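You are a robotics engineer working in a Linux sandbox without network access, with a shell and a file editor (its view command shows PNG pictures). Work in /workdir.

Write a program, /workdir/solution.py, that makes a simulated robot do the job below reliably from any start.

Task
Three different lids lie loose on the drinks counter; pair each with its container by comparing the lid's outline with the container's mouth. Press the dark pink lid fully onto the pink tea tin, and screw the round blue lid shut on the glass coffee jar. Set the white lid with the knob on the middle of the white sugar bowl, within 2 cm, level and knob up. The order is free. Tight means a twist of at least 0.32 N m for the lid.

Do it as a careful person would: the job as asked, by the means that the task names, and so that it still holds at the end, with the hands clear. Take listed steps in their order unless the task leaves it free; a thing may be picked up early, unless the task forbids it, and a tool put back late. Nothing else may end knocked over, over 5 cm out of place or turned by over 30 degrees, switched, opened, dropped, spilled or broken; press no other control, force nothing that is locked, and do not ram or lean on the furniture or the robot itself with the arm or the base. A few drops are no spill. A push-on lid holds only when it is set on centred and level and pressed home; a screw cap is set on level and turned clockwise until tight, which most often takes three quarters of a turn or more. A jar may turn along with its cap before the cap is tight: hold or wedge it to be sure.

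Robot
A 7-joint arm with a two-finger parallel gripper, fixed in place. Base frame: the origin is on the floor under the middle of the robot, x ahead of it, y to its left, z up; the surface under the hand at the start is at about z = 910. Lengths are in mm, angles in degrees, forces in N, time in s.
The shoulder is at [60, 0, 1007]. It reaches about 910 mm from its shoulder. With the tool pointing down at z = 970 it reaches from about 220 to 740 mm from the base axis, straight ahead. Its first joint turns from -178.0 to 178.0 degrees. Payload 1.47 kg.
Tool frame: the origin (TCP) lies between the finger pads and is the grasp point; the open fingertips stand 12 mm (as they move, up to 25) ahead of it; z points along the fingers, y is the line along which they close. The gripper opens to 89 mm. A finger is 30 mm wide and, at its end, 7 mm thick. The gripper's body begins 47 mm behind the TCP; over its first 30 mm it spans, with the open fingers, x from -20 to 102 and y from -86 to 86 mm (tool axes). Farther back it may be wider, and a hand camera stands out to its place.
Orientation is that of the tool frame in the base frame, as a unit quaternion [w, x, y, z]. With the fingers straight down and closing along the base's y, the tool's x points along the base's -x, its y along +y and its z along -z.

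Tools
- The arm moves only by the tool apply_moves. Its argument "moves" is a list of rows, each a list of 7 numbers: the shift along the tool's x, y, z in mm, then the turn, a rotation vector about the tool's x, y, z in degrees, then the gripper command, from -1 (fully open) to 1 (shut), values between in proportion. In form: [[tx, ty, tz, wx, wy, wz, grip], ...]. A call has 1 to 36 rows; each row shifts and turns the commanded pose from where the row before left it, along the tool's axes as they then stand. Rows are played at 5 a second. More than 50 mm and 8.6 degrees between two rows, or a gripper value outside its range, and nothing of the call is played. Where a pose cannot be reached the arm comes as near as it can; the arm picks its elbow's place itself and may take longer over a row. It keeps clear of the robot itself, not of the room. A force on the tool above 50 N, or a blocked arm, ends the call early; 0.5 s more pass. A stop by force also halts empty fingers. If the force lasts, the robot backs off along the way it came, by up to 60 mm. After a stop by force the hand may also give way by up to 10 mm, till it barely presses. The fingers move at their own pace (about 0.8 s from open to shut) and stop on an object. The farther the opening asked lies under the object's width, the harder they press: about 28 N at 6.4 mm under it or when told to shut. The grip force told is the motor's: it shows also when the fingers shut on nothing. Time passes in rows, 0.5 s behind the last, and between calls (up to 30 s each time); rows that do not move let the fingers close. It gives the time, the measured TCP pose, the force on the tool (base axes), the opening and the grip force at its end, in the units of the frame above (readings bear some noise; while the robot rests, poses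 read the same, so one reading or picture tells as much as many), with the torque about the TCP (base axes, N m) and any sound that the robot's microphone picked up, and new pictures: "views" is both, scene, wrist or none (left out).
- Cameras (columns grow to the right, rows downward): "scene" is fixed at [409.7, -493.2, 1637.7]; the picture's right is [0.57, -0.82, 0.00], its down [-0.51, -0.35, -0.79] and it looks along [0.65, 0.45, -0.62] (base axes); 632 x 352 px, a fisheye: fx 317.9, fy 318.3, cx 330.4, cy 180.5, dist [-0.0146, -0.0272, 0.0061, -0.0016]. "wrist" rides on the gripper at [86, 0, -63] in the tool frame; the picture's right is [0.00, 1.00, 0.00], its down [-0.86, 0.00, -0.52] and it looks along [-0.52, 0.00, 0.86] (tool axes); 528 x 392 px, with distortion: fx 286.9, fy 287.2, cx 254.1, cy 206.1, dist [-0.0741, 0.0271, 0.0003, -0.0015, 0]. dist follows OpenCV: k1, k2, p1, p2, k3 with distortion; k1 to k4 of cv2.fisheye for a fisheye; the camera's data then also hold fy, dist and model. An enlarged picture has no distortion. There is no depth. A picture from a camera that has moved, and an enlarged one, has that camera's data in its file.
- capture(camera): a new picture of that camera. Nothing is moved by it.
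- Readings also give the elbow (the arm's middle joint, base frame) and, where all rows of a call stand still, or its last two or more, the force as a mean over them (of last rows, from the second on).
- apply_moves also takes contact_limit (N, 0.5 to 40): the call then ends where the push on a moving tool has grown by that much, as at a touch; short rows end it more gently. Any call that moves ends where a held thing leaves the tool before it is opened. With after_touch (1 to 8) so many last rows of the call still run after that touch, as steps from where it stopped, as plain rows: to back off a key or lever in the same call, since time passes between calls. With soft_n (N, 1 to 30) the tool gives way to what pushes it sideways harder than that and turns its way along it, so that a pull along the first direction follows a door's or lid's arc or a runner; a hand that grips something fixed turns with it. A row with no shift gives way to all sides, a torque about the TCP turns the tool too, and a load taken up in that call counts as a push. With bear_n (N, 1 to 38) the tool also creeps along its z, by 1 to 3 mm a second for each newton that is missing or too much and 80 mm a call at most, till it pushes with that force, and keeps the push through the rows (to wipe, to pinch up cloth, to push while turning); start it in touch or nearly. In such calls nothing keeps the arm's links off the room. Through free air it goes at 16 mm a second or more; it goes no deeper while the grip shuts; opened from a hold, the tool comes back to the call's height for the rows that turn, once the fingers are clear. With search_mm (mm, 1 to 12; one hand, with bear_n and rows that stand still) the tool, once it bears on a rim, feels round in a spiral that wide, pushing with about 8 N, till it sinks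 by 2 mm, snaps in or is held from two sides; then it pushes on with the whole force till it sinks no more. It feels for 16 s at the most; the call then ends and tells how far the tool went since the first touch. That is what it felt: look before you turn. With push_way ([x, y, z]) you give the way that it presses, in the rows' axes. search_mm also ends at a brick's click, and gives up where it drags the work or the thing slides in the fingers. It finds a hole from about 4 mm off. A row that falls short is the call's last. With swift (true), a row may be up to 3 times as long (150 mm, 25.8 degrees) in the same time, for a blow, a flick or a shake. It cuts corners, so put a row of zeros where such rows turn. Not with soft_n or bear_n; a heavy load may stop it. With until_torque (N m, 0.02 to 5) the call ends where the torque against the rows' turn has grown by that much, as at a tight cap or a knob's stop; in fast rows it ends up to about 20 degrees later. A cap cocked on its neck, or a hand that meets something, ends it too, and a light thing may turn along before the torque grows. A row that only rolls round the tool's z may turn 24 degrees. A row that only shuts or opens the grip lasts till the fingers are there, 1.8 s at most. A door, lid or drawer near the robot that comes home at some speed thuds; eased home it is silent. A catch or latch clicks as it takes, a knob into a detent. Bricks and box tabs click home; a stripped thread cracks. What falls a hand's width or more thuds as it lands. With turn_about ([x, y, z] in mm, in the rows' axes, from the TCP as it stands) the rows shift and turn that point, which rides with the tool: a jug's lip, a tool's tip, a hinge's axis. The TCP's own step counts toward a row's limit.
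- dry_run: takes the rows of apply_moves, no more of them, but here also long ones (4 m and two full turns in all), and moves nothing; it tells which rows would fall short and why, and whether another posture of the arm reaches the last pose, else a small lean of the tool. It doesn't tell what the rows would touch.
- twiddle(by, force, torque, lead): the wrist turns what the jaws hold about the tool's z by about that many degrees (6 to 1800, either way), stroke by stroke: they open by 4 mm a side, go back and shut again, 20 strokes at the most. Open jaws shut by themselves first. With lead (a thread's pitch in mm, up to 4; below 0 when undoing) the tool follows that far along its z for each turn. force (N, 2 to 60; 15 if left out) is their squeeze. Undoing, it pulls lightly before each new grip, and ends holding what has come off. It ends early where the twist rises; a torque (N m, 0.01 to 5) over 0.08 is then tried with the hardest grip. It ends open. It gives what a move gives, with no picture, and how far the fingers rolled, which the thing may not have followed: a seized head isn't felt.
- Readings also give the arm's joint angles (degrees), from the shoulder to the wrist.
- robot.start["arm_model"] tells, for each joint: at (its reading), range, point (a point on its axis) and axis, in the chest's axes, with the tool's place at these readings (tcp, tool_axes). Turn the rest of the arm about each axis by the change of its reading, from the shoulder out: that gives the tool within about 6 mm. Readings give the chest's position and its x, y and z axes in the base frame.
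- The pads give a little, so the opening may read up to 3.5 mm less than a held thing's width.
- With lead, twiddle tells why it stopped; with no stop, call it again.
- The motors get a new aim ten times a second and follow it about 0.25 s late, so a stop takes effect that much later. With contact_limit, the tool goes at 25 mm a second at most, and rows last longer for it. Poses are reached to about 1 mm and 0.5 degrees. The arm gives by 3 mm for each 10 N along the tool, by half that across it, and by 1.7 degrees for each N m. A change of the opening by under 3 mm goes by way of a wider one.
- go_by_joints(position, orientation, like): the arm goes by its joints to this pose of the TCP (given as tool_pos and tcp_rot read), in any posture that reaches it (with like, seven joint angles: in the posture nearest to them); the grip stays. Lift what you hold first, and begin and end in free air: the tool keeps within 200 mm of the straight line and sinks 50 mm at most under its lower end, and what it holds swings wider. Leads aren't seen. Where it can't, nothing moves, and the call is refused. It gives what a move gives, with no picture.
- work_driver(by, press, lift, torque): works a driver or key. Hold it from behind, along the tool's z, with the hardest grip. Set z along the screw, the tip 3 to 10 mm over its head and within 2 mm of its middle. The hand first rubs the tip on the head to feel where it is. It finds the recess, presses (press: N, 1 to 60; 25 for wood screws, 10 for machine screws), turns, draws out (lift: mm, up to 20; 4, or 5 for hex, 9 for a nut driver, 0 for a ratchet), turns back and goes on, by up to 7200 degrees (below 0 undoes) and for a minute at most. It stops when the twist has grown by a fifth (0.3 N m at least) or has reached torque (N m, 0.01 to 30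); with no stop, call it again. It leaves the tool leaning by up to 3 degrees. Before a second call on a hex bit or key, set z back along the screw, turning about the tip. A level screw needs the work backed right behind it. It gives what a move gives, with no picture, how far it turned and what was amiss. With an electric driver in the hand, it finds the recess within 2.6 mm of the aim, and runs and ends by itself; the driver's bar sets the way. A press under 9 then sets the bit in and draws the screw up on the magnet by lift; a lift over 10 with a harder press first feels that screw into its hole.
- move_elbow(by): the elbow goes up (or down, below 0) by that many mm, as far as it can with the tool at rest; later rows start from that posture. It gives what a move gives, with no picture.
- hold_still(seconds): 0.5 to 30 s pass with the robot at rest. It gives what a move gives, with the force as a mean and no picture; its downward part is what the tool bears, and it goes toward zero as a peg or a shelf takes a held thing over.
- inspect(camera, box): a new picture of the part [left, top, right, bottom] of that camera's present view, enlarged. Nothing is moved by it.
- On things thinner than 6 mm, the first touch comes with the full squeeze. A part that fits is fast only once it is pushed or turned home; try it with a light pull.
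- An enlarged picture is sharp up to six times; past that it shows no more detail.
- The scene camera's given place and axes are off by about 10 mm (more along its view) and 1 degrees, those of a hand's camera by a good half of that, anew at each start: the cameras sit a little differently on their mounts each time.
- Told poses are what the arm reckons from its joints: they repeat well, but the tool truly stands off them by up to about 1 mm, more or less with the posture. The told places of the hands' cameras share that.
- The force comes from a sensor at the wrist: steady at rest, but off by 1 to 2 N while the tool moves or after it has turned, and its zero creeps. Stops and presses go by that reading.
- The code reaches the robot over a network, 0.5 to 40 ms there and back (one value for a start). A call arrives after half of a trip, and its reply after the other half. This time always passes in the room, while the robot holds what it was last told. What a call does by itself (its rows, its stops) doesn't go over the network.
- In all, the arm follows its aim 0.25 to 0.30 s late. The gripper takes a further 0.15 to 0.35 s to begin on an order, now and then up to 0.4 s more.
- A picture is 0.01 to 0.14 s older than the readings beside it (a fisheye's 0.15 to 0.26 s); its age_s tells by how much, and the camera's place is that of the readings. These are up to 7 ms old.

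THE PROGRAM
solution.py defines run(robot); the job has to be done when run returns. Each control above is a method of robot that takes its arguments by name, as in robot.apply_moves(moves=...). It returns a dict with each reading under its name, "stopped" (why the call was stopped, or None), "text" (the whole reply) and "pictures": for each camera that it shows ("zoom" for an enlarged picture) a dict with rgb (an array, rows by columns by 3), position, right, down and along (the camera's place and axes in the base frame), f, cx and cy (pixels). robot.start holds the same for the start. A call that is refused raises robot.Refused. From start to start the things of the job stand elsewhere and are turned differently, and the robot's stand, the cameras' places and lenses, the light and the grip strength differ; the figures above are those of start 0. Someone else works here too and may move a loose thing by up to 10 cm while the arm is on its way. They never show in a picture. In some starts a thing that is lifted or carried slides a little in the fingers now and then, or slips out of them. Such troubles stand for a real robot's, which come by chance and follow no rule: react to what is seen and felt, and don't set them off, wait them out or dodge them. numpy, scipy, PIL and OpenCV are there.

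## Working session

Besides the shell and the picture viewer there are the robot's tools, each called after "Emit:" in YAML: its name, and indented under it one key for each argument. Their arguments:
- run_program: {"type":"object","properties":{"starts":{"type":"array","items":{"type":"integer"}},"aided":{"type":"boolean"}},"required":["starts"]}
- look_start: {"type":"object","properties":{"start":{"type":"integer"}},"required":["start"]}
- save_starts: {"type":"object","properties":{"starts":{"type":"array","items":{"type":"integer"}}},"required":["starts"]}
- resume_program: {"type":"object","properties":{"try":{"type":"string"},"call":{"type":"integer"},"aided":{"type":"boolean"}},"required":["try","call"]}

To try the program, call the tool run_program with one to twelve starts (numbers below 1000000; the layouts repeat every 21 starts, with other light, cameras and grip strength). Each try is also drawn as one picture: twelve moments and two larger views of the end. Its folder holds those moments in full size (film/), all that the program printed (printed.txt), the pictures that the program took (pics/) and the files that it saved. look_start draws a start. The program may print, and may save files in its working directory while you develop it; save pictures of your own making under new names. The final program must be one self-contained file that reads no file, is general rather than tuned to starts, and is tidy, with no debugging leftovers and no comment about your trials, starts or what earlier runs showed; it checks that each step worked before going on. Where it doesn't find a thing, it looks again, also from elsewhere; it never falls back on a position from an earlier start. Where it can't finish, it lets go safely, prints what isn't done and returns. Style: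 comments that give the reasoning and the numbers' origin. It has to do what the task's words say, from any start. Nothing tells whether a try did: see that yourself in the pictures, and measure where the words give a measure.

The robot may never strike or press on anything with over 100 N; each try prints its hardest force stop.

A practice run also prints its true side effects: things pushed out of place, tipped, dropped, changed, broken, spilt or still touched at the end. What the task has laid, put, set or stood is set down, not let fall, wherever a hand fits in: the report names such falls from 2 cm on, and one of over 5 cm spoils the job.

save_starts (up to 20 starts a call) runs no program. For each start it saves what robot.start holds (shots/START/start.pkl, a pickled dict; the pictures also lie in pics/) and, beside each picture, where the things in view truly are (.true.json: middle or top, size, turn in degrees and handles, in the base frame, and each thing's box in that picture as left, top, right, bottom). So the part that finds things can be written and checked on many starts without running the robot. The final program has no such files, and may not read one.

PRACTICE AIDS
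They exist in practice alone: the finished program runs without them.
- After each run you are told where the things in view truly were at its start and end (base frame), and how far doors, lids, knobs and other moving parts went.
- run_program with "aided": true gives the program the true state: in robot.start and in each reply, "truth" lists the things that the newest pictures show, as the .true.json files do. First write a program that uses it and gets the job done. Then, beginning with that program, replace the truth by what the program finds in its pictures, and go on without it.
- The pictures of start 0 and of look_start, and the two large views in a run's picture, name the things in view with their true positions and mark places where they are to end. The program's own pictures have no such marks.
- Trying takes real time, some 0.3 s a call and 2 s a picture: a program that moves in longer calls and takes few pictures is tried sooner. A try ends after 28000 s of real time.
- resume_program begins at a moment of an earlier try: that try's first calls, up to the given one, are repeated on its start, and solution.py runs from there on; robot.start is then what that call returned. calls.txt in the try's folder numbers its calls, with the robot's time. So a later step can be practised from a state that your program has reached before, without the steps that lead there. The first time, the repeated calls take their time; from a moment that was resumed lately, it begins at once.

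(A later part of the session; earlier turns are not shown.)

```bash
cd /workdir; cat src/d2_fit.py src/d3_scene.py
```

```text
# ---------------------------------------------------------------------------------------------- outlines

# Weights on the colour channels that make a thing's usual step against the wood about 1.
PINKER, BLUER, WHITER = (0, 0, 3.0), (0, -1.0, 0), (1.0, -2.0, 0)


def catalogue():
    """The containers, each with the lid that matches its mouth. The rings were measured in wrist pictures."""
    bowl = Thing("sugar bowl", 65, 89, 0, 0, ("grey", 40, 32),
                 [([(64.2, 34.9)], (-2.5, 0, 0)), ([(0, 28), (19, 41), (30, 44.9), (37, 44.8), (64.7, 39)], WHITER)])
    white = Thing("white lid", 36, 78, 18, 16, ("grey", 10, 28), [([(7.2, 39.5), (9, 39.1)], WHITER)], seat=58)
    tin = Thing("tea tin", 113, 74, 73, 34, ("dark", 112, 25),
                [([(112.2, 35.2)], (-1.0, 0, 0)), ([(0, 37.3), (95, 37.5), (113, 36.5)], (0.5, -2, 3))], square=True)
    pink = Thing("pink lid", 18, 82, 81.5, 15, ("pink", 12, 28), [([(-3.5, 37.9), (16.6, 37.5)], PINKER)],
                 square=True, seat=98, proud=1.3)
    jar = Thing("coffee jar", 163, 80, 60.5, 27, ("coffee", 85, 20),
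                [([(161.7, 29.4)], (-2.5, -3, 0)), ([(161.7, 27.2)], (2.5, 3, 0)), ([(3, 37), (110, 38.2), (161, 29.4)], (-1.5, -1.5, 0))])
    blue = Thing("blue lid", 26, 66, 65, 22, ("blue", 15, 22), [([(-2.3, 32.1), (24.3, 31.1)], BLUER)], seat=141, proud=3)
    return {bowl: white, tin: pink, jar: blue}


def glass_jug():
    """Not part of the job, but tall and so clear that only its rim gives it away."""
    return Thing("jug", 210, 120, 0, 0, ("line", 210, 50), [([(210, 52)], (-4, 0, 0)), ([(210, 48)], (4, 0, 0))])


class Outline:
    """Points along a thing's outlines in one view, with their outward normals in the picture."""

    def __init__(self, view, thing, place, count=60):
        points, normals, steps = [], [], []
        for rings, step in thing.edges:
            body = thing.points(rings)
            body = np.column_stack([body, view.project(placed(body, place))])
            hull = cv2.convexHull(np.float32(body[:, 3:]), returnPoints=False)[:, 0]
            loop = body[np.append(hull, hull[0])]
            length = np.append(0, np.cumsum(np.linalg.norm(np.diff(loop[:, 3:], axis=0), axis=1)))
            loop = np.column_stack([np.interp(np.arange(count) * length[-1] / count, length, column) for column in loop.T])
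            across = (np.roll(loop, -1, 0) - np.roll(loop, 1, 0))[:, :2:-1] * [1, -1]
            points.append(loop[:, :3])
            normals.append(across / (np.linalg.norm(across, axis=1, keepdims=True) + 1e-9))
            steps += [step] * count
        self.view, self.points, self.normals, self.steps = view, np.vstack(points), np.vstack(normals), np.float32(steps)
        self.scale = view.focal[0] / np.linalg.norm(place[:3] - view.position)          # pixels per mm

    def pixels(self, place):
        return self.view.project(placed(self.points, place))

    def contrast(self, pixels, span):
        """The colour step across the outline at a table of pixels (a row for each point), and what of it is in view."""
        inner, outer = (pixels + side * span * self.normals[:, None] for side in (-1, 1))
        step = ((sample(self.view.colour, inner) - sample(self.view.colour, outer)) * self.steps[:, None]).sum(axis=-1)
        seen = (sample(self.view.seen, inner) > 0.99) & (sample(self.view.seen, outer) > 0.99)
        return step * seen, seen


def in_view(views, place):
    return [view for view in views if (np.abs(view.project(place[:3]) / view.middle - 1) < 1.05).all()]


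def scan(views, thing, place, reach, turns=(0,)):
    """The best match on a grid of level shifts and of turns."""
    ticks = np.linspace(-reach, reach, 17)
    shifts = np.array([(x, y, 0) for x in ticks for y in ticks])
    options = []
    for turn in turns:
        turned, votes = place + [0, 0, 0, turn, 0, 0], np.zeros(len(shifts))
        for view in views:
            line = Outline(view, thing, turned, 32)
            pixels = view.project(placed(line.points, turned)[:, None] + shifts)
            votes += np.clip(line.contrast(pixels, max(1.3, line.scale * reach / 10))[0], -0.3, 0.8).sum(axis=0)
        options.append((votes.max(), shifted(turned, shifts[votes.argmax()])))
    return best(options)[1]


def fit(views, thing, start, freedom, reaches=(5, 3, 2, 2)):
    """Moves a thing's outlines onto the nearest colour steps, looking so many pixels to both sides each round.

    The rows of freedom are the ways in which its place may change, each as long as is plausible.
    """
    freedom, amount = np.asarray(freedom, float), np.zeros(len(freedom))
    for reach in reaches:
        place, offsets = start + amount @ freedom, np.linspace(-1.5 * reach, 1.5 * reach, 31)
        rows, gaps = [np.eye(len(freedom))], [-amount]
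        for view in views:
            line = Outline(view, thing, place)
            pixels = line.pixels(place)
            steps, seen = line.contrast(pixels[:, None] + offsets[:, None] * line.normals[:, None], 1.2)
            column, strength = steepest(steps * np.exp(-(offsets / reach) ** 2 / 3))
            gap = offsets[0] + column * (offsets[1] - offsets[0])
            weight = np.sqrt(ramp(strength, 0.1, 0.5) / (1 + (3 * gap / reach) ** 2)) * seen.all(axis=1)
            slopes = [((line.pixels(place + 0.01 * way) - pixels) * line.normals).sum(axis=1) / 0.01 for way in freedom]
            rows.append(np.transpose(slopes) * weight[:, None])
            gaps.append(gap * weight)
        amount = amount + np.linalg.lstsq(np.vstack(rows), np.concatenate(gaps), rcond=None)[0]
    return start + amount @ freedom


def match(views, thing, place, unseen=0.0):
    """The share of a thing's outlines that the pictures bear out. If less than half shows, the rest counts as `unseen`."""
    found, due = 0.0, 0
    for view in views:
        line = Outline(view, thing, place)
        steps, seen = line.contrast(line.pixels(place)[:, None], 1.5)
        found, due = found + ramp(steps, 0.1, 0.45).sum(), due + seen.sum()
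    missing = max(30 * len(thing.edges) - due, 0)
    return (found + unseen * missing) / (due + missing)


def locate(views, thing, place, reach, turns=(-8, 0, 8)):
    """An upright thing's place near a guess, and how well it matches there."""
    views = in_view(views, place)
    place = scan(views, thing, place, reach, turns if thing.square else (0,))
    place = scan(views, thing, place, reach / 2.5)
    place = fit(views, thing, place, 10 * np.eye(6)[[0, 1, 3] if thing.square else [0, 1]])
    return match(views, thing, place), place


def locate_tumbled(views, lid, middle):
    """A lid's place near a point, however it lies: fits from all round the sphere, of which the best few are polished."""
    views, freedom = in_view(views, middle), np.diag([10, 10, 10, 10, 20, 20])
    reach = 12 * np.mean([view.focal[0] / np.linalg.norm(middle - view.position) for view in views] or 1)
    tilts = [(0, 0)] + [tilt * unit(axis) for tilt in (45, 90, 135) for axis in range(0, 360, 60)]
    options = []
    for tilt, yaw in product(tilts, (0, 45) if lid.square else (0,)):
        place = fit(views, lid, np.array([*middle, yaw, *tilt]), freedom, reach * np.array([1.5, 1, 1, 0.6, 0.4, 0.3]))
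        options.append((match(views, lid, place), place))
    places = [fit(views, lid, place, freedom) for _, place in sorted(options, key=lambda option: -option[0])[:4]]
    return best((match(views, lid, place), place) for place in places)


def locate_held(view, lid, expected):
    """A held lid's place. The pads fix it sideways, but it may have slid and swivelled between them."""
    x, y, z = view.tool[1].T
    freedom = [[*4 * x, 0, 0, 0], [*y, 0, 0, 0], [*6 * z, 0, 0, 0], [0, 0, 0, 0, *3 * y[:2]]]
    places = [fit([view], lid, shifted(expected, slide * z), freedom, (12, 8, 5, 3, 2, 2)) for slide in (0, -6, 6, -12, 12)]
    return best((match([view], lid, place), place) for place in places)


def laid_out(views, name, height):
    """Each view's colour laid onto the map at a height, and what of the map it sees."""
    pixels = [view.project(plane(MAP, height)) for view in views]
    seen = np.array([sample(view.seen, at) for view, at in zip(views, pixels)])
    return np.array([sample(blur(view.looks(name), 1), at) for view, at in zip(views, pixels)]) * seen, seen


def spots(views, thing, foot, region, count=6):
    """The likeliest places for a thing: where the views agree on its colour along a ring, but not round that."""
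    name, height, ring = thing.colour
    colour, seen = laid_out(views, name, foot + height)
    reach = np.hypot(*np.mgrid[-16:17, -16:17]) * CELL
    inner, outer = (np.exp(-((reach - r) / 4) ** 2) for r in (ring, thing.width / 2 + 15))
    votes = cv2.filter2D(colour.sum(axis=0) / (seen.sum(axis=0) + 0.3), -1, inner / inner.sum() - outer / outer.sum())
    return islice(cheapest(np.where(region & (votes > 0.1), -votes, np.inf), 40), count)


def search(views, thing, foot, region):
    """Matches and places of an upright thing at its likeliest spots in a region."""
    return [locate(views, thing, thing.standing(xy, 0, foot), 25, range(0, 90, 10)) for xy in spots(views, thing, foot, region)]


def counter_of(views):
    """The counter on the map: the convex hull of the largest patch of wood."""
    wood, seen = laid_out(views, "wood", 0)
    labels, _ = ndimage.label(ndimage.binary_opening(wood.sum(axis=0) > 0.6 * seen.sum(axis=0), np.ones((5, 5))))
    largest = np.argmax(np.bincount(labels.ravel(), minlength=2)[1:]) + 1
    return convex(labels == largest)


def convex(mask):
    hull = np.zeros(mask.shape, np.uint8)
    if mask.any():
        cv2.fillConvexPoly(hull, cv2.convexHull(cv2.findNonZero(np.uint8(mask))), 1)
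    return hull > 0


# ---------------------------------------------------------------------------------------------- the scene

class Scene:
    """What is known of the counter: where the six things are, and how high everything else stands."""

    def __init__(self, arm):
        self.arm = arm
        self.lids = catalogue()
        self.bowl, self.tin, self.jar = self.lids
        self.mount = None                                  # the camera mount's error, once it is measured
        self.clutter = np.zeros(MAP_X.shape)
        self.counter = np.zeros(MAP_X.shape, bool)
        self.uncluttered = np.zeros(MAP_X.shape, bool)     # where, at some time, there were no other things

    def look(self):
        picture = self.arm.robot.capture(camera="wrist")["pictures"]["wrist"]
        return View(picture, self.arm, np.zeros(6) if self.mount is None else self.mount)

    def found(self):
        return [thing for thing in (*self.lids, *self.lids.values()) if thing.place is not None]

    def update(self, views):
        """Finds everything anew in a survey's views. What does not show is left without a place."""
        self.counter = counter_of(views)
        region = self.counter.copy()
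        for container in self.lids:
            container.place = self.find_container(views, container, region)
            if container.place is not None:
                region &= ~footprint(container, 5)
        for container, lid in self.lids.items():
            lid.place = self.find_lid(views, container, region)
        self.clutter = np.maximum(self.carve(views), self.jug_heights(views, region))
        for thing in self.found():
            self.clutter[footprint(thing, 8)] = 0
        self.uncluttered |= self.counter & (self.clutter == 0)

    def find_container(self, views, container, region):
        """Looks for a container both open and with its lid on."""
        lid = self.lids[container]
        raised = [([(lid.seat + height, half) for height, half in rings], step) for rings, step in lid.edges]
        name, height, ring = lid.colour
        covered = replace(container, edges=container.edges[-1:] + raised, colour=(name, lid.seat + height, ring))
        least = {self.bowl: 0.66, self.tin: 0.55, self.jar: 0.3}[container]     # glass has only faint outlines
        options = [option for option in search(views, container, 0, region) if option[0] > least]
        options += [option for option in search(views, covered, 0, region) if option[0] > 0.66]
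        if not options and container.place is not None:
            # With a lid askew on it, it looks like neither; but its body still shows.
            body = locate(views, replace(container, edges=container.edges[-1:]), container.place, 20)
            options = [body] if body[0] > least else []
        return best(options)[1]

    def find_lid(self, views, container, region):
        """Looks for a lid upright on the counter or on its container and, failing that, lying anyhow."""
        lid = self.lids[container]
        options = search(views, lid, 0, region)
        if container.place is not None:
            score, place = locate(views, lid, lid.standing(container.xy, container.yaw, lid.seat), 10)
            if container is self.bowl:
                # White on white, the bowl's rim passes for the lid's edge. What tells is whether the mouth shows.
                score = 1 - match(views, replace(container, edges=container.edges[:1]), container.place)
            options.append((score + 0.1, place))                               # the container hides some outline
        if best(options)[0] < 0.9:
            for xy in spots(views, lid, 12, region, 3):
                score, place = locate_tumbled(views, lid, plane(xy, 22))
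                if region[cells(place)] and -10 < replace(lid, place=place).foot < 35:
                    options.append((score - 0.03, place))
        # Where something else has stood all along, such as the paper cup, a middling match is not enough.
        score, place = best((score - 0.35 * (not self.uncluttered[cells(place)]), place) for score, place in options)
        return place if score > 0.5 else None

    def refine(self, thing, reach=20):
        """Measures a thing's place anew from close by."""
        view = self.look()
        score, place = locate([view], thing, thing.place, reach, (0,) if thing.tilt > 10 else (-8, 0, 8))
        self.arm.robot.tag("refine " + thing.name, thing, place, score)  # DEV
        if score < 0.4:
            raise Setback(f"the {thing.name} is not where it was")
        thing.place = place

    def in_hand(self, container, expected):
        """The place of a lid that is held over its container, after making sure that this is still there."""
        view, lid = self.look(), self.lids[container]
        score, place = locate_held(view, lid, expected)
        self.arm.robot.tag("held " + lid.name, lid, place, score)  # DEV
        if score < 0.4:
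            raise Setback(f"the {lid.name} does not sit right in the fingers")
        view.fill(view.seen, placed(1.1 * lid.body(), place), 0)
        if match([view], container, container.place, unseen=0.3) < 0.18:
            raise Setback(f"the {container.name} has moved")
        return place

    def covered(self, container):
        """Whether a container's lid was last seen level on its mouth."""
        lid = self.lids[container]
        return (container.place is not None and lid.place is not None and lid.tilt < 8
                and np.linalg.norm(lid.xy - container.xy) < 8 and abs(lid.top - lid.home_top) < 0.35 * (container.height - lid.seat))

    def carve(self, views):
        """A height map of the other things: a column is as high as no view sees the counter through it."""
        layers = []
        for view in views:
            unexplained = view.seen.copy()
            for thing in self.found():
                rings = [(height, thing.width / 2 + 7) for height in (0, thing.height + 4)]
                view.fill(unexplained, placed(thing.points(rings), thing.place), 0)
            wood = cv2.morphologyEx(view.looks("wood"), cv2.MORPH_OPEN, np.ones((4, 4)))
            # The kitchen scale is flat, and the only black thing that is wider than a container.
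            black = np.float32(ndimage.binary_fill_holes(blur(view.looks("dark"), 1) > 0.25))
            flat = np.maximum(wood, cv2.morphologyEx(black, cv2.MORPH_OPEN, cv2.getStructuringElement(cv2.MORPH_ELLIPSE, (57, 57))))
            layers.append(np.dstack([unexplained, blur(wood, 1) * unexplained, blur(flat, 1) * unexplained]))
        heights, solid = np.zeros(MAP_X.shape), self.counter.copy()
        for height in (0, *range(30, 280, 10)):
            seen, wood, flat = np.moveaxis(sum(sample(layer, view.project(plane(MAP, height)))
                                               for view, layer in zip(views, layers)), 2, 0)
            solid &= flat < 0.3 + 0.2 * seen if height else wood < np.minimum(seen - 0.5, 0.9)
            solid = ndimage.binary_opening(ndimage.binary_fill_holes(solid), np.ones((3, 3)))
            heights[solid] = max(height + 10, 22)
        heights = ndimage.grey_dilation(heights, 5 * np.ones(2, int)) * (distance_to(heights > 0) < 6)
        # Right under the lookouts, the views tell little about height; things there count as no higher than the jar.
        heights = np.where(radius(MAP) < 480, np.minimum(heights, self.jar.height), heights)
        # Whatever lies beyond the counter, seen from the robot, counts as wall.
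        heights[~convex(self.counter | (radius(MAP) < 500))] = CEILING - COUNTER
        return heights

    def jug_heights(self, views, region):
        jug = glass_jug()
        score, jug.place = best(search(views, jug, 0, region))
        if score > 0.45:
            # The handle, an arc 55 to 92 mm from the axis, is greyer than what is round it.
            ways = unit(np.arange(0, 360, 10)).T
            arcs = np.array([plane(jug.xy + out * ways, height) for out, height in ((55, 175), (75, 168), (92, 140), (92, 100), (65, 68))])
            votes = np.zeros(len(ways))
            for view in views:
                greyer = cv2.morphologyEx(blur(view.colour[..., 1], 1), cv2.MORPH_BLACKHAT, np.ones((19, 19)))
                votes += [2, 1, 1, 1, 1] @ sample(blur(np.minimum(greyer, 0.2) * view.seen, 1.5), view.project(arcs))
            handle = jug.xy + 80 * ways[votes.argmax()]
            covered = footprint(jug) | (np.linalg.norm(MAP - handle, axis=-1) < 30)
            return jug.height * covered
        return 0.0

    def heights(self, *without):
        heights = self.clutter.copy()
        for thing in self.found():
            if thing not in without:
                heights = np.maximum(heights, footprint(thing) * (thing.top - COUNTER))
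        return heights
```

```bash
cd /workdir; sed -n 1,330p src/e_job.py
```

```text
# ---------------------------------------------------------------------------------------------- the job

HOVER = 45.0                       # from this far back along the tool, a thing shows whole between the fingers
SKIM = 12.0                        # the jar is carried only this far above the counter, so it cannot fall far
NEAR_HOME = 40.0                   # it is put back at least this near to its place; 5 cm are allowed
ELBOW_ROOM = 175.0                 # this far from a thing, the jar is clear of the hand and its camera at any heading
STROKE = 120                       # the hand's turn in one stroke on the cap
LAST_BEARING = 78.0                # farther left, the raised arm would meet the robot's own camera mast
CARRY_LEANS = (5, 15, 25, 35, 45, 55, 65)
LID_LEANS = (0, 10, 20, 30, 40, 50)
LOW_LEANS = (-35, -20, 0, 20, 40, 55)      # beyond these, the camera or the wrist would meet the counter
ATTEMPTS = 8                       # setbacks allowed for each container


def ring_pose(toward, out, height, lean=0.0, turn=0.0):
    return np.array([*(SHOULDER[:2] + out * unit(toward)), COUNTER + height, toward + turn, lean])


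def lookouts(offset):
    """Poses in front of the wall cabinets that by turns show the counter up to the wall and from its front edge on."""
    poses = [ring_pose(toward, *((345, 465, 61), (330, 420, 50))[index % 2])
             for index, toward in enumerate(np.arange(LAST_BEARING - offset, -150, -16))]
    return [ring_pose(LAST_BEARING - 4, 330, 420, 50, turn=25)] + poses


def perch(toward, turn=0.0):
    """An upright pose above all loose things, on the way between the lookouts and the counter."""
    return ring_pose(toward, 380, 240, turn=turn)


def handle(thing):
    """The point between the pads at which a thing is taken, and its width there."""
    if thing.tilt > 60 and thing.grip_width < thing.width / 2:             # the knob is out of reach: take the disc
        return placed(UP * -9, thing.place), thing.width
    return placed(UP * (thing.height / 2 - thing.grip_depth + 10), thing.place), thing.grip_width


def grasp_pose(thing, heading, lean):
    """The pose at which the fingers' lowest corner is 10 mm below the handle, and their ends straddle it."""
    (point, width), tilt = handle(thing), np.radians(lean)
    tip = tip_length(width)
    z = max(point[2] - 10, COUNTER + 3) + tip * np.cos(tilt) + 15 * abs(np.sin(tilt))      # a finger is 30 mm wide
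    return np.array([*(point[:2] - unit(heading) * max(tip - 14, 0) * np.sin(tilt)), z, heading, lean])


def backed(pose, by=HOVER):
    return shifted(pose, -by * tool_axes(pose)[:, 2])


def above(thing, heading, lean):
    return backed(np.array([*thing.xy, thing.top, heading, lean]))


def tips_over(lid, opening, heading, lean):
    """The pose with the fingertips 10 mm above a lid's middle."""
    pose = np.array([*lid.xy, lid.top + 10, heading, lean])
    return shifted(pose, -tool_axes(pose) @ lowest_tip(opening, lean))


def headings(thing):
    """The headings at which the fingers meet a thing squarely, with the last joint well inside its range."""
    toward, axes = bearing(thing.xy), attitude(thing.place)
    if thing.square:
        flats = [axis for axis in axes.T[:2] if abs(axis[2]) < np.abs(axes[2, :2]).min() + 0.15]
        turns = [np.degrees(np.arctan2(axis[1], axis[0])) + side - toward for axis in flats for side in (-90, 90)]
    elif 15 < thing.tilt < 165:
        turns = np.degrees(np.arctan2(axes[1, 2], axes[0, 2])) - toward + np.array([0, 180])
    else:
        turns = range(-150, 151, 15)
    return [toward + turn for turn in sorted(map(wrap, turns), key=abs) if abs(turn) <= 160]


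def pitch(place, heading):
    """The lean at which the hand, with this heading, would stand square on a thing's top."""
    normal = attitude(place)[:, 2]
    return np.degrees(np.arctan2(-normal[:2] @ unit(heading), normal[2]))


def merit(gap, pose):
    """Ranks poses: clearance counts up to 35 mm, then an unturned and upright hand."""
    return min(gap, 35.0) - 0.08 * abs(pose[3] - bearing(pose)) - 0.15 * abs(pose[4]) if gap > 4 else -np.inf


def require_seen(*things):
    for thing in things:
        if thing.place is None:
            raise Setback(f"the {thing.name} is not to be seen")


class Job:
    def __init__(self, robot):
        self.arm = Arm(robot)
        self.scene = Scene(self.arm)
        self.surveys = 0
        self.held = None               # the thing in the fingers
        self.taken_at = None           # the pose at which it was taken
        self.handled = set()           # lids that have been in the hand, and so may lie any way up
        self.jar_home = None           # where the jar stood before it was brought nearer
        self.cap_holds = False         # whether the cap has caught the thread, so that the jar would come up with it
        self.closed = set()            # containers whose lids have been checked
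        self.setbacks = dict.fromkeys(self.scene.lids, 0)

    # ---- looking round

    def swing(self, goal):
        """Goes to a pose on an arc round the shoulder."""
        start, end = ([bearing(p), radius(p), p[2] - COUNTER, p[4], p[3] - bearing(p)] for p in (self.arm.pose, goal))
        self.arm.move(*[ring_pose(*p) for p in np.linspace(start, end, 2 + int(abs(end[0] - start[0]) / 6))[1:]])

    def look_from(self, pose):
        """Takes a picture at a lookout, or from as near to it as the arm gets.

        The elbow sticks out behind the shoulder there. Where it would meet the robot's own camera mast, the
        hand goes farther out and lower, which draws the elbow in.
        """
        for out in (0, 40, 80):
            with suppress(Setback):
                for toward in (bearing(self.arm.pose), bearing(pose))[out == 0:]:
                    self.swing(ring_pose(toward, radius(pose) + out, pose[2] - COUNTER - 1.2 * out, pose[4] - out / 8,
                                         pose[3] - bearing(pose)))
                break
        return self.scene.look()

    def survey(self):
        """Looks at the whole counter from above, each time from other bearings."""
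        arm, scene = self.arm, self.scene
        here = min(bearing(arm.pose), LAST_BEARING)
        if arm.pose[2] < perch(here)[2] + 20:
            try:
                self.travel(perch(here))
            except Setback:                                # the map may be out of date: feel the way up instead
                if arm.move(shifted(arm.pose, UP * 30), perch(here), step=10.0, touch=4.0):
                    raise
            finally:
                if arm.pose[2] > perch(here)[2] - 20:
                    arm.untwist()
        elif abs(arm.pose[4]) < 10:
            self.swing(np.array([*arm.pose[:3], bearing(arm.pose), 0.0]))      # unwind the hand before it leans
            arm.raise_elbow()
        left = dict(enumerate(lookouts(5 * self.surveys % 16)))
        self.surveys += 1
        views, wanted = [], list(left)
        while wanted:
            views.append(self.look_from(left.pop(min(wanted, key=lambda stop: abs(left[stop][3] - arm.pose[3])))))
            counter = counter_of(views)
            known = counter.sum() * CELL ** 2 > 300 ** 2                       # a smaller patch may be anything brown
            wanted = [stop for stop, pose in left.items() if not known or counter[cells(ring_pose(pose[3], 500, 0))]]
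        if scene.mount is None:
            if not counter.any():
                raise Setback("the counter is not to be seen")
            # Views with the hand rolled tell the mount's shift from its turn.
            facing = bearing(MAP[counter][radius(MAP[counter]).argmin()])
            self.swing(perch(bearing(arm.pose)))
            rolled = []
            for turn in (60, 120, -120, -60, 0):
                self.swing(perch(facing, turn))
                rolled.append(scene.look())
            arm.untwist()
            scene.mount = calibrate(views + rolled)
        scene.update(views)
        arm.robot.scene(scene)  # DEV

    # ---- moving and grasping

    def space(self, *without):
        if self.held not in self.scene.lids.values():
            return Space(self.scene.heights(*without))
        load = (placed(self.held.body()[::3], self.held.place) - self.taken_at[:3]) @ tool_axes(self.taken_at)
        return Space(self.scene.heights(self.held, *without), handle(self.held)[1], load)

    def travel(self, goal):
        arm = self.arm
        if arm.pose[2] > perch(0)[2] + 100:
            self.swing(perch(bearing(arm.pose)))
            self.swing(perch(min(bearing(goal), LAST_BEARING)))
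            arm.untwist()
        arm.move(*self.space().route(arm.pose, goal), step=30.0 if self.held else 45.0)
        arm.raise_elbow()

    def grasps(self, thing, leans, way=(), beneath=None):
        """The grasps of a thing with their merits, for which the hand also has to stay clear along a way."""
        space, options = self.space(thing, beneath), []
        for heading, lean in product(headings(thing), leans):
            pose = grasp_pose(thing, heading, lean)
            gap = space.clearance([pose, backed(pose, HOVER / 2), backed(pose)])
            if len(way) and gap > 0:
                gap = min(gap, space.clearance([shifted(pose, shift + UP * SKIM) for shift in way], handle(thing)[1]))
            options.append((merit(gap, pose), pose))
        return [option for option in options if option[0] > -np.inf]

    def hover(self, thing, pose):
        """Goes to a pose over a thing and follows it until two looks agree. Returns the pose then."""
        self.travel(pose)
        planned = thing.xy
        for _ in range(4):
            before = thing.place
            self.scene.refine(thing)
            if np.linalg.norm(thing.xy - planned) > 20:
                raise Setback(f"the {thing.name} has moved")
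            change = thing.place - before
            pose = pose + [*change[:3], change[3] * attitude(before)[2, 2], 0]
            if np.linalg.norm(change[:2]) < 3:
                return pose
            self.arm.move(pose)
        raise Setback(f"the {thing.name} does not stand still")

    def take(self, thing, pose):
        arm = self.arm
        if pose is None:
            raise Setback(f"there is no room to take the {thing.name}")
        pose = backed(self.hover(thing, backed(pose)), -HOVER)
        arm.settle(backed(pose, 35))
        if arm.move(pose, step=5.0, touch=5.0):
            raise Setback(f"the hand touched something on its way to the {thing.name}")
        arm.tare()
        width = arm.grip(0.0)
        if abs(width - handle(thing)[1]) > 4:              # the pads give by up to 3.5 mm
            raise Setback(f"the fingers shut to {width:.0f} mm on the {thing.name}")
        self.held, self.taken_at = thing, pose
        self.handled.add(thing)

    def lift(self):
        """Lifts what is held just clear, and tells whether it has the jar's weight (5 N; a lid has 1 N at most)."""
        self.arm.move(shifted(self.arm.pose, UP * SKIM), step=4.0)
        return self.arm.load()[2] < -2.5

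    def held_place(self):
        """Where the held thing is now, if it has not slid."""
        turn = self.arm.axes @ tool_axes(self.taken_at).T
        return place_of(self.arm.position + turn @ (self.held.place[:3] - self.taken_at[:3]), turn @ attitude(self.held.place))

    def release(self):
        """Opens the fingers and draws them straight back, as far as the arm reaches under the wall cabinets."""
        arm = self.arm
        arm.ease()
        arm.grip(OPEN)
        self.held = None
        headroom = (CEILING - 52 - arm.pose[2]) / np.cos(np.radians(arm.pose[4])) - WRIST_ALONG
        by = max((by for by in range(5, 46, 5) if by <= headroom and in_reach(backed(arm.pose, by - 5))), default=0)
        arm.move(backed(arm.pose, by), step=12.0)
        arm.sync()

    def lower(self, depth, force=3.0):
        """Goes down until it touches; returns the TCP's height there."""
        if not self.arm.move(shifted(self.arm.pose, -UP * depth), step=2.0, touch=force):
            raise Setback("nothing was felt where a touch was due")
        return self.arm.position[2]

    def let_go(self):
        """After a setback: sets down what is held, a lid where it was taken, and gets the hand clear."""
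        arm = self.arm
        arm.tare()
        if self.held and arm.holds():
            with suppress(Setback):
                if self.held in self.scene.lids.values():
                    arm.move(shifted(arm.pose, UP * 20), step=7.0)
                    self.travel(shifted(self.taken_at, UP * 20))
            with suppress(Setback):
                if arm.holds():
                    self.lower(arm.pose[2] - self.taken_at[2] + 15)
        self.release()

    # ---- bringing the jar within reach of the upright tool

    def screw_merit(self, space, xy):
        """How well the cap could be set on and turned with the jar at a place, and about which heading."""
        jar, options = self.scene.jar, []
        for heading in bearing(xy) + np.arange(-75, 76, 15):
            over = np.array([*xy, jar.top + 35, heading, 0.0])
            strokes = [over + [0, 0, -20, turn, 0] for turn in range(-STROKE // 2, STROKE // 2 + 1, 15)]
            options.append((merit(space.clearance([shifted(over, UP * 15), shifted(over, -UP * 35), *strokes]), over), heading))
        return max(options)

    def jar_handle(self):
        """The jar is carried by its rim, or by its cap once that is on."""
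        return self.scene.lids[self.scene.jar] if self.scene.covered(self.scene.jar) else self.scene.jar

    def carry(self, cost, worth):
        """Carries the jar to a cheap spot on a map of costs that is also worth something, as low as there is a way."""
        scene, jar, part = self.scene, self.scene.jar, self.jar_handle()
        heights = np.where(scene.counter, scene.heights(jar, part), np.inf)
        room = distance_to(heights > 0) - outer_radius(jar)
        for over in (0, 28, 120):                          # over nothing, over the scale and lids, over the tin
            lanes, options = Lanes(jar, heights, over), []
            total = np.where(room >= 6, cost(lanes.cost, room), np.inf)
            for spot in islice(cheapest(total, 20), 40):
                way, value = lanes.to(spot), worth(spot)
                grasps = self.grasps(part, CARRY_LEANS, way, jar) if value > 0 else []
                if grasps:
                    options.append((value + best(grasps)[0] - total[cells(spot)], (best(grasps)[1], way)))
                if len(options) == 8:
                    break
            if options:
                return self.move_jar(*best(options)[1])
        raise Setback(f"there is no way to carry the {jar.name}")

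    def move_jar(self, grasp, way):
        arm, jar, part = self.arm, self.scene.jar, self.jar_handle()
        planned = jar.xy
        self.take(part, grasp)
        self.held = jar
        if self.jar_home is None:
            self.jar_home = part.xy
        if not self.lift():
            self.cap_holds = False
            raise Setback(f"the {jar.name} did not come up with the hand")
        lifted = arm.pose
        poses = [shifted(lifted, shift + [*planned - part.xy, 0]) for shift in way]
        if arm.move(*poses, step=10.0, touch=5.0):
            if way[0][2] > 0 and arm.holds():              # it cannot be set down on what it is lifted over
                passed = np.argmin([np.linalg.norm(pose - arm.pose) for pose in poses])
                arm.move(*poses[:passed][::-1], lifted, step=10.0)
            raise Setback(f"the {jar.name} touched something or slipped on its way")
        self.lower(SKIM + 12)
        part.place = shifted(part.place, np.append(arm.position[:2] - lifted[:2], 0.0))
        self.release()
        self.scene.refine(part)
        jar.place = jar.standing(part.xy)

    def beside_jar(self, thing):
        return self.scene.jar.place is not None and np.linalg.norm(self.scene.jar.xy - thing.xy) < ELBOW_ROOM

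    def bring_near(self, hindered=None):
        """Carries the jar to where the upright tool can work on it, and away from a thing that it hinders."""
        scene, jar = self.scene, self.scene.jar
        if scene.covered(jar) and not self.cap_holds:
            self.lay_down(jar)                             # a loose cap is in the way of the grip on the rim
        crowding = np.where((radius(MAP) > UPRIGHT_REACH - 15) | (radius(MAP) < 380), np.inf, 0.0)
        for container, lid in scene.lids.items():
            if lid.place is not None and self.is_open(container):
```

```bash
cd /workdir; sed -n 331,650p src/e_job.py; cat src/z_dev.py
```

```text
                crowding += 0.8 * np.maximum(ELBOW_ROOM - np.linalg.norm(MAP - lid.xy, axis=-1), 0)
        if hindered:
            crowding[np.linalg.norm(MAP - hindered.xy, axis=-1) < ELBOW_ROOM] = np.inf
        space = self.space(jar, scene.lids[jar])
        self.carry(lambda length, room: 0.2 * (length + crowding) + 0.8 * np.maximum(35 - room, 0),
                   lambda spot: self.screw_merit(space, spot)[0] - 8)

    def put_back(self, jar):
        """Returns the jar to where it stood, or as near to that as there is room."""
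        require_seen(jar)
        off = np.linalg.norm(MAP - self.jar_home, axis=-1)
        off[off > NEAR_HOME - 6] = np.inf
        self.carry(lambda length, room: off + 1.5 * np.maximum(20 - room, 0) + 0.03 * length, lambda spot: 1.0)

    # ---- setting the lids on

    def over_mouth(self, container):
        """For each lean, the merit and the heading with which the hand would best set a container's lid on."""
        lid = self.scene.lids[container]
        space, options = self.space(container, lid), {lean: [] for lean in LID_LEANS}
        hovering = replace(lid, place=lid.standing(container.xy, container.yaw, container.height + 22))
        for lean, heading in product(LID_LEANS, headings(container)):
            over = grasp_pose(hovering, heading, lean)
            gap = space.clearance([over, shifted(over, -UP * 35), above(container, heading, lean)])
            options[lean].append((merit(gap - 3, over) - 0.6 * lean, heading))
        return {lean: best(options[lean]) for lean in LID_LEANS}

    def make_room(self, container):
        """Moves the jar if it is too far out for its cap, or too near to this container for the hand."""
        jar = self.scene.jar
        if container is jar:
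            if self.screw_merit(self.space(jar, self.scene.lids[jar]), jar.xy)[0] < 5 or radius(jar.xy) > UPRIGHT_REACH + 8:
                self.bring_near()
        elif self.beside_jar(container):
            if best(self.over_mouth(container).values())[0] == -np.inf or self.setbacks[container] > 2:
                self.bring_near(container)

    def set_on(self, container):
        """Fetches a container's lid and leaves it level and centred in, or over, the mouth.

        A far container is reached by leaning the hand, and so that the lid stays level, it is taken with that lean.
        """
        arm, scene, lid = self.arm, self.scene, self.scene.lids[container]
        value, choice = best((setting + taking, (grasp, heading)) for lean, (setting, heading) in self.over_mouth(container).items()
                             for taking, grasp in self.grasps(lid, [lean]))
        if value == -np.inf:
            self.lay_down(container)
            raise Setback(f"the {lid.name} had to be moved to where the hand has room")
        grasp, heading = choice
        if container is scene.tin:
            arm.heard = ""
        lean = grasp[4]
        heading = self.hover(container, above(container, heading, lean))[3]
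        self.take(lid, grasp)
        arm.move(shifted(arm.pose, UP * 25), step=13.0, rest=0)
        drop = self.taken_at[2] - (lid.top - lid.height)
        self.travel(np.array([*container.xy, container.top + drop + 22, heading, lean]))
        # The lid may have slid on the way, so it is aligned by where it shows in the fingers now.
        place = scene.in_hand(container, self.held_place())
        pose = np.array([*container.xy, container.top + lid.height / 2 + 5, heading, lean - pitch(place, heading)])
        offset = tool_axes(pose) @ arm.axes.T @ (place[:3] - arm.position)
        self.sink(container, shifted(pose, -offset), lid.home_top - lid.height / 2 - offset[2])
        lid.place = lid.standing(container.xy, container.yaw, lid.seat + lid.proud)
        self.release()

    def sink(self, container, pose, home):
        """Lowers the held lid from a pose until the TCP is nearly at the height `home`.

        There is only about 1 mm of play. Where a lid lands on the rim, a light push shows in the wrist's torque
        on which side it bears. A skirt has to go toward that side, the plug of the bowl's lid away from it.
        """
        arm, lid = self.arm, self.scene.lids[container]
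        for _ in range(10):
            arm.settle(pose)
            arm.tare()
            for _ in range(3):
                high = self.lower(arm.pose[2] - home + 12) - home
                arm.robot.say(f"sink {lid.name} {high:.1f}")  # DEV
                if high < 0.55 * (container.height - lid.seat):
                    return
                arm.nudge(-UP * GIVE * 7)
                load = arm.load()
                arm.robot.say(f"F{load[2]:.0f} cop{(1000 * load[[4, 3]] * [-1, 1] / max(load[2], 3)).round()}")  # DEV
                if load[2] > 3:                            # else it has slid off the rim, and can go on down
                    break
            side = np.array([-load[4], load[3], 0.0]) * (-1 if container is self.scene.bowl else 1)
            pose = shifted(pose, 0.8 * side / max(np.linalg.norm(side), 0.05))
            arm.ease()
        raise Setback(f"the {lid.name} does not find the mouth")

    # ---- making them fast

    def fingertips_on(self, lid, opening, heading, lean=0.0):
        """Sets both fingertips on a lid's top; returns by how much that stands higher than when it is home."""
        arm = self.arm
        over = tips_over(lid, opening, heading, lean)
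        arm.settle(over)
        arm.grip(opening)
        arm.tare()
        lid.place = shifted(lid.place, UP * (self.lower(20) - over[2] + 10))
        return lid.top - lid.home_top

    def press_lid(self, tin):
        """Presses the lid home with the fingertips. It snaps as it goes in, by about 1.3 mm and at under 30 N."""
        arm, lid = self.arm, self.scene.lids[tin]
        space = self.space(tin, lid)
        poses = [tips_over(lid, 44.0, heading, lean) for heading, lean in product(headings(lid), LID_LEANS)]
        value, pose = best((merit(space.clearance([shifted(p, -UP * 14), backed(p, 20)]), p), p) for p in poses)
        if value == -np.inf:
            raise Setback(f"there is no room to press the {lid.name}")
        pose = self.hover(lid, backed(pose, 10))
        for force in (30.0, 38.0, 38.0):
            high = self.fingertips_on(lid, 44.0, *pose[3:])
            if high > 7:
                raise Setback(f"the {lid.name} sits high on the rim")
            for push in (12.0, 22.0, force, force, force):
                arm.comply(push)
            arm.robot.say(f"press {high:.1f} {pose[3] - bearing(pose):.0f}/{pose[4]:.0f} {arm.heard}")  # DEV
            self.release()
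            self.scene.refine(lid)
            if "snap" in arm.heard:
                return
        if high > 2:
            raise Setback(f"the {lid.name} does not go home")

    def screw_lid(self, jar):
        """Turns the cap with the fingertips pressed on its top: the same push holds the jar on the counter.

        The thread runs at 0.06 N m and then stiffens by 0.02 N m a degree. Under 45 N (the arm stops at 50) the
        jar stands firm up to about 0.4 N m. That much is aimed for, and never less than 0.35, which exceeds
        the 0.32 asked for by three times the readings' noise.
        """
        arm, lid, snug, enough = self.arm, self.scene.lids[jar], False, 0.40
        heading = self.screw_merit(self.space(jar, lid), jar.xy)[1]
        self.hover(lid, above(jar, heading, 0.0))
        for _ in range(8):
            high = self.fingertips_on(lid, 28.0, heading + STROKE / 2)
            if high > 7:
                raise Setback(f"the {lid.name} sits high on the neck")
            arm.comply(14.0)
            arm.comply(28.0)
            twists, turned = [0.0], 0
            while turned < STROKE and max(twists) < 0.42 and not (snug and max(twists[-3:]) < max(twists)):
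                turn = 3 if snug else 10
                arm.comply(45.0 if snug else 28.0, turn)
                twists.append(arm.load()[5])
                snug, turned = snug or twists[-1] > 0.14, turned + turn
            arm.robot.say(f"screw {high:.1f} " + " ".join(f"{100 * t:.0f}" for t in twists if t > 0.1))  # DEV
            self.cap_holds = True
            self.release()
            self.scene.refine(lid)
            # A loose cap stands 3 mm high and sinks by 4.3 mm a turn; one that is tight higher up is jammed.
            if max(twists) >= enough and high - 4.3 * turned / 360 < 2.2:
                return
            snug = max(twists[-3:]) > 0.14
            enough = max(enough - 0.025 * (max(twists) > 0.3), 0.35)
        raise Setback(f"the {lid.name} does not get tight")

    # ---- lids that have fallen

    def examine(self, container):
        """Finds out from close by how a container's lid lies."""
        scene, lid = self.scene, self.scene.lids[container]
        space, views = self.space(), []
        for turn in (-70, 0, 70):
            poses = [backed(np.array([*lid.xy, lid.top, bearing(lid.xy) + turn * (1 - lean / 80), lean]), by)
                     for by, lean in product((70, 45, 120, 170), (0, 20, 40))]
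            for pose in islice((pose for pose in poses if space.clearance([pose]) > 15), 1):
                self.travel(pose)
                views.append(scene.look())
        score, place = locate_tumbled(views, lid, lid.place[:3])
        self.arm.robot.tag("examine " + lid.name, lid, place, score)  # DEV
        if score < 0.5:
            raise Setback(f"the {lid.name} is not where it was")
        # The outline is the same either way up. On its edge, a lid is taken to face as before; else a touch tells.
        normal = attitude(place)[:, 2]
        on_edge = abs(normal[2]) < 0.5
        lid.place = place if normal @ (attitude(lid.place)[:, 2] if on_edge else UP) > 0 else lid.overturned(place)
        # Seen from above, a small tilt is uncertain; but on the counter, a lid tilts only if it is propped up.
        raised = lid.place[2] - lid.height / 2 - COUNTER
        if lid.tilt < (5 if raised > 5 else 20):
            lid.place = lid.standing(lid.xy, lid.yaw, raised if raised > 5 else 0.0)
        if not on_edge and not self.feel_top(container):
            lid.place = lid.overturned(lid.place)
        self.arm.robot.say(f"examine {lid.name} {score:.2f} tilt {lid.tilt:.0f} foot {lid.foot:.1f}")  # DEV

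    def feel_top(self, container):
        """Feels with shut fingers where a lid's top or knob should be; if it is there, that also gives its height."""
        arm, lid = self.arm, self.scene.lids[container]
        space, options = self.space(lid, self.beneath(container)), []
        for heading, lean in product(headings(lid), LOW_LEANS):
            pose = backed(np.array([*placed(UP * lid.height / 2, lid.place), heading, lean]), tip_length(0))
            value = merit(space.clearance([backed(pose, 10), backed(pose, 25)]), pose)
            options.append((value - abs(lean - pitch(lid.place, heading)), pose))
        value, pose = best(options)
        if value == -np.inf:
            raise Setback(f"there is no room to feel for the {lid.name}")
        self.travel(backed(pose, 25))
        arm.grip(2.0)
        touched = arm.move(backed(pose, -6), step=2.0, touch=2.5)
        if touched and lid.foot > 1 and lid.tilt == pose[4] == 0:
            lid.place = shifted(lid.place, UP * (arm.position[2] - pose[2]))
        arm.move(backed(pose, 25), step=12.0)
        arm.grip(OPEN)
        return touched

    def beneath(self, container):
        """The container, if its lid lies on it in any way."""
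        return container if self.scene.lids[container].place[2] > container.top - 12 else None

    def lay_down(self, container):
        """Takes a container's lid as it lies and sets it on a free spot, turned as far toward upright as can be."""
        arm, lid = self.arm, self.scene.lids[container]
        options = [(-np.inf, (None, 0))]
        for (value, grasp), lean in product(self.grasps(lid, LOW_LEANS, beneath=self.beneath(container)), range(-35, 56, 5)):
            askew = abs(wrap(pitch(lid.place, grasp[3]) + lean - grasp[4]))
            options.append((value - askew - 0.2 * abs(lean), (grasp, lean)))
        grasp, lean = best(options)[1]
        # Half a metre out, the hand can lean both ways.
        heights = self.scene.heights(lid)
        room = np.minimum(distance_to(heights > 40), distance_to((heights > 0) | ~self.scene.counter) + 50)
        cost = 0.1 * np.linalg.norm(MAP - lid.xy, axis=-1) - np.minimum(room, 130)
        cost[(np.abs(radius(MAP) - 470) > 50) | (room < 80)] = np.inf
        space = self.space(lid)
        for spot in cheapest(cost):
            pose = np.array([*spot, COUNTER + 30, bearing(spot), lean])
            if space.clearance([pose, backed(pose), shifted(pose, UP * 55)]) > 10:
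                self.take(lid, grasp)
                if self.lift():
                    self.held, self.cap_holds = container, self.cap_holds or container is self.scene.jar
                    raise Setback(f"the {lid.name} does not come off")
                arm.move(shifted(arm.pose, UP * 20), step=10.0)
                self.travel(shifted(pose, UP * 55))
                self.lower(75)
                lid.place = self.held_place()
                return self.release()
        raise Setback(f"there is no free spot for the {lid.name}")

    def make_ready(self, container):
        """Sees to it that a lid lies upright where the hand can take it, or else properly on its container."""
        lid = self.scene.lids[container]
        for _ in range(6):
            if lid in self.handled or lid.tilt > 0:
                self.examine(container)
            if self.scene.covered(container):
                return
            if not self.beneath(container):
                if lid.tilt == 0 and self.grasps(lid, LID_LEANS):
                    return
                if self.beside_jar(lid) and not self.grasps(lid, LOW_LEANS):
                    self.bring_near(lid)
            self.lay_down(container)
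        raise Setback(f"the {lid.name} does not come to lie upright")

    # ---- the order of things

    def close(self, container):
        scene, lid = self.scene, self.scene.lids[container]
        require_seen(container, lid)
        self.closed.discard(container)
        self.make_ready(container)
        self.make_room(container)
        if not scene.covered(container):
            self.set_on(container)
        if container is scene.bowl:
            scene.refine(lid, 3)                           # looking farther would find the bowl's white belly
        else:
            (self.press_lid if container is scene.tin else self.screw_lid)(container)
            container.place = container.standing(lid.xy, lid.yaw)
        self.closed.add(container)

    def astray(self, container):
        """Whether this is the jar, and it has yet to be put back."""
        return (container is self.scene.jar and self.jar_home is not None
                and (container.place is None or np.linalg.norm(container.xy - self.jar_home) > NEAR_HOME))

    def is_open(self, container):
        return not (container in self.closed and self.scene.covered(container))

    def next_step(self):
        """The container that has given the least trouble, and what is due for it.

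        The jar goes back late, as it may have been moved to make room; it does so even if its cap is given up.
        """
        options = [(-np.inf, (None, None))]
        for container, count in self.setbacks.items():
            if self.is_open(container) and count < ATTEMPTS:
                options.append((-count, (container, self.close)))
            elif self.astray(container) and count < ATTEMPTS + 3:
                options.append((-count - 3.5, (container, self.put_back)))
        return best(options)[1]


def run(robot):
    job = Job(robot)
    for _ in range(4 * ATTEMPTS):
        container = None
        try:
            job.survey()                                   # the last one is the final check
            container, step = job.next_step()
            if not step:
                break
            step(container)
        except (Setback, robot.Refused) as why:
            print(f"Setback: {why}")
            robot.say(f"@{len(robot.log)}")  # DEV
            if container:
                job.setbacks[container] += 1
            with suppress(Setback, robot.Refused):
                job.let_go()
    for container in job.setbacks:
        if job.is_open(container):
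            print(f"Not done: the {container.name} is not closed")
        if job.astray(container):
            print(f"Not done: the {container.name} is not back in its place")


# ---- development wrapper: records every call
import pickle as _pickle, time as _time, traceback as _tb
class _Rec:
    def __init__(s,r):
        s._r=r; s.start=r.start; s.Refused=r.Refused; s.log=[]; s.truth={}; s._note('start',{},r.start)
    def _note(s,name,kw,o):
        for t in o.get('truth') or []:
            n=t['name']
            if n=='lid': n='blue' if t['size'][0]<70 else 'pink'
            s.truth[n]=t
        d=dict(o)
        if d.get('pictures'): d['pictures']={k:{**p,'rgb':cv2.imencode('.png',p['rgb'])[1]} for k,p in d['pictures'].items() if k!='scene'}
        s.log.append({'call':name,'kw':kw,'reply':d,'tags':[],'truth':dict(s.truth),'stack':[f.name for f in _tb.extract_stack()[-8:-2]]}); return o
    def tag(s,t,thing=None,place=None,score=None): s.log[-1]['tags'].append(t); s.log[-1]['est']=(place,score)
    def say(s,t): print(t,end='; '); s.log[-1].setdefault('say',[]).append(t)
    def scene(s,sc): s.log[-1]['scene']=dict(mount=sc.mount,places={t.name:t.place for t in sc.found()},clutter=cv2.imencode('.png',np.uint16(sc.clutter))[1],wood=cv2.imencode('.png',np.uint8(sc.counter))[1])
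    def __getattr__(s,name):
        f=getattr(s._r,name)
        return lambda **kw: s._note(name,kw,f(**kw))
_run=run
def run(robot):
    r=_Rec(robot)
    try: _run(r)
    except Exception: print(_tb.format_exc()[-900:]); r.hold_still(seconds=2); r.capture(camera='wrist')
    finally: _pickle.dump(r.log,open('log.pkl','wb')); print('cpu',round(_time.process_time())); print('\n'*1800)
```

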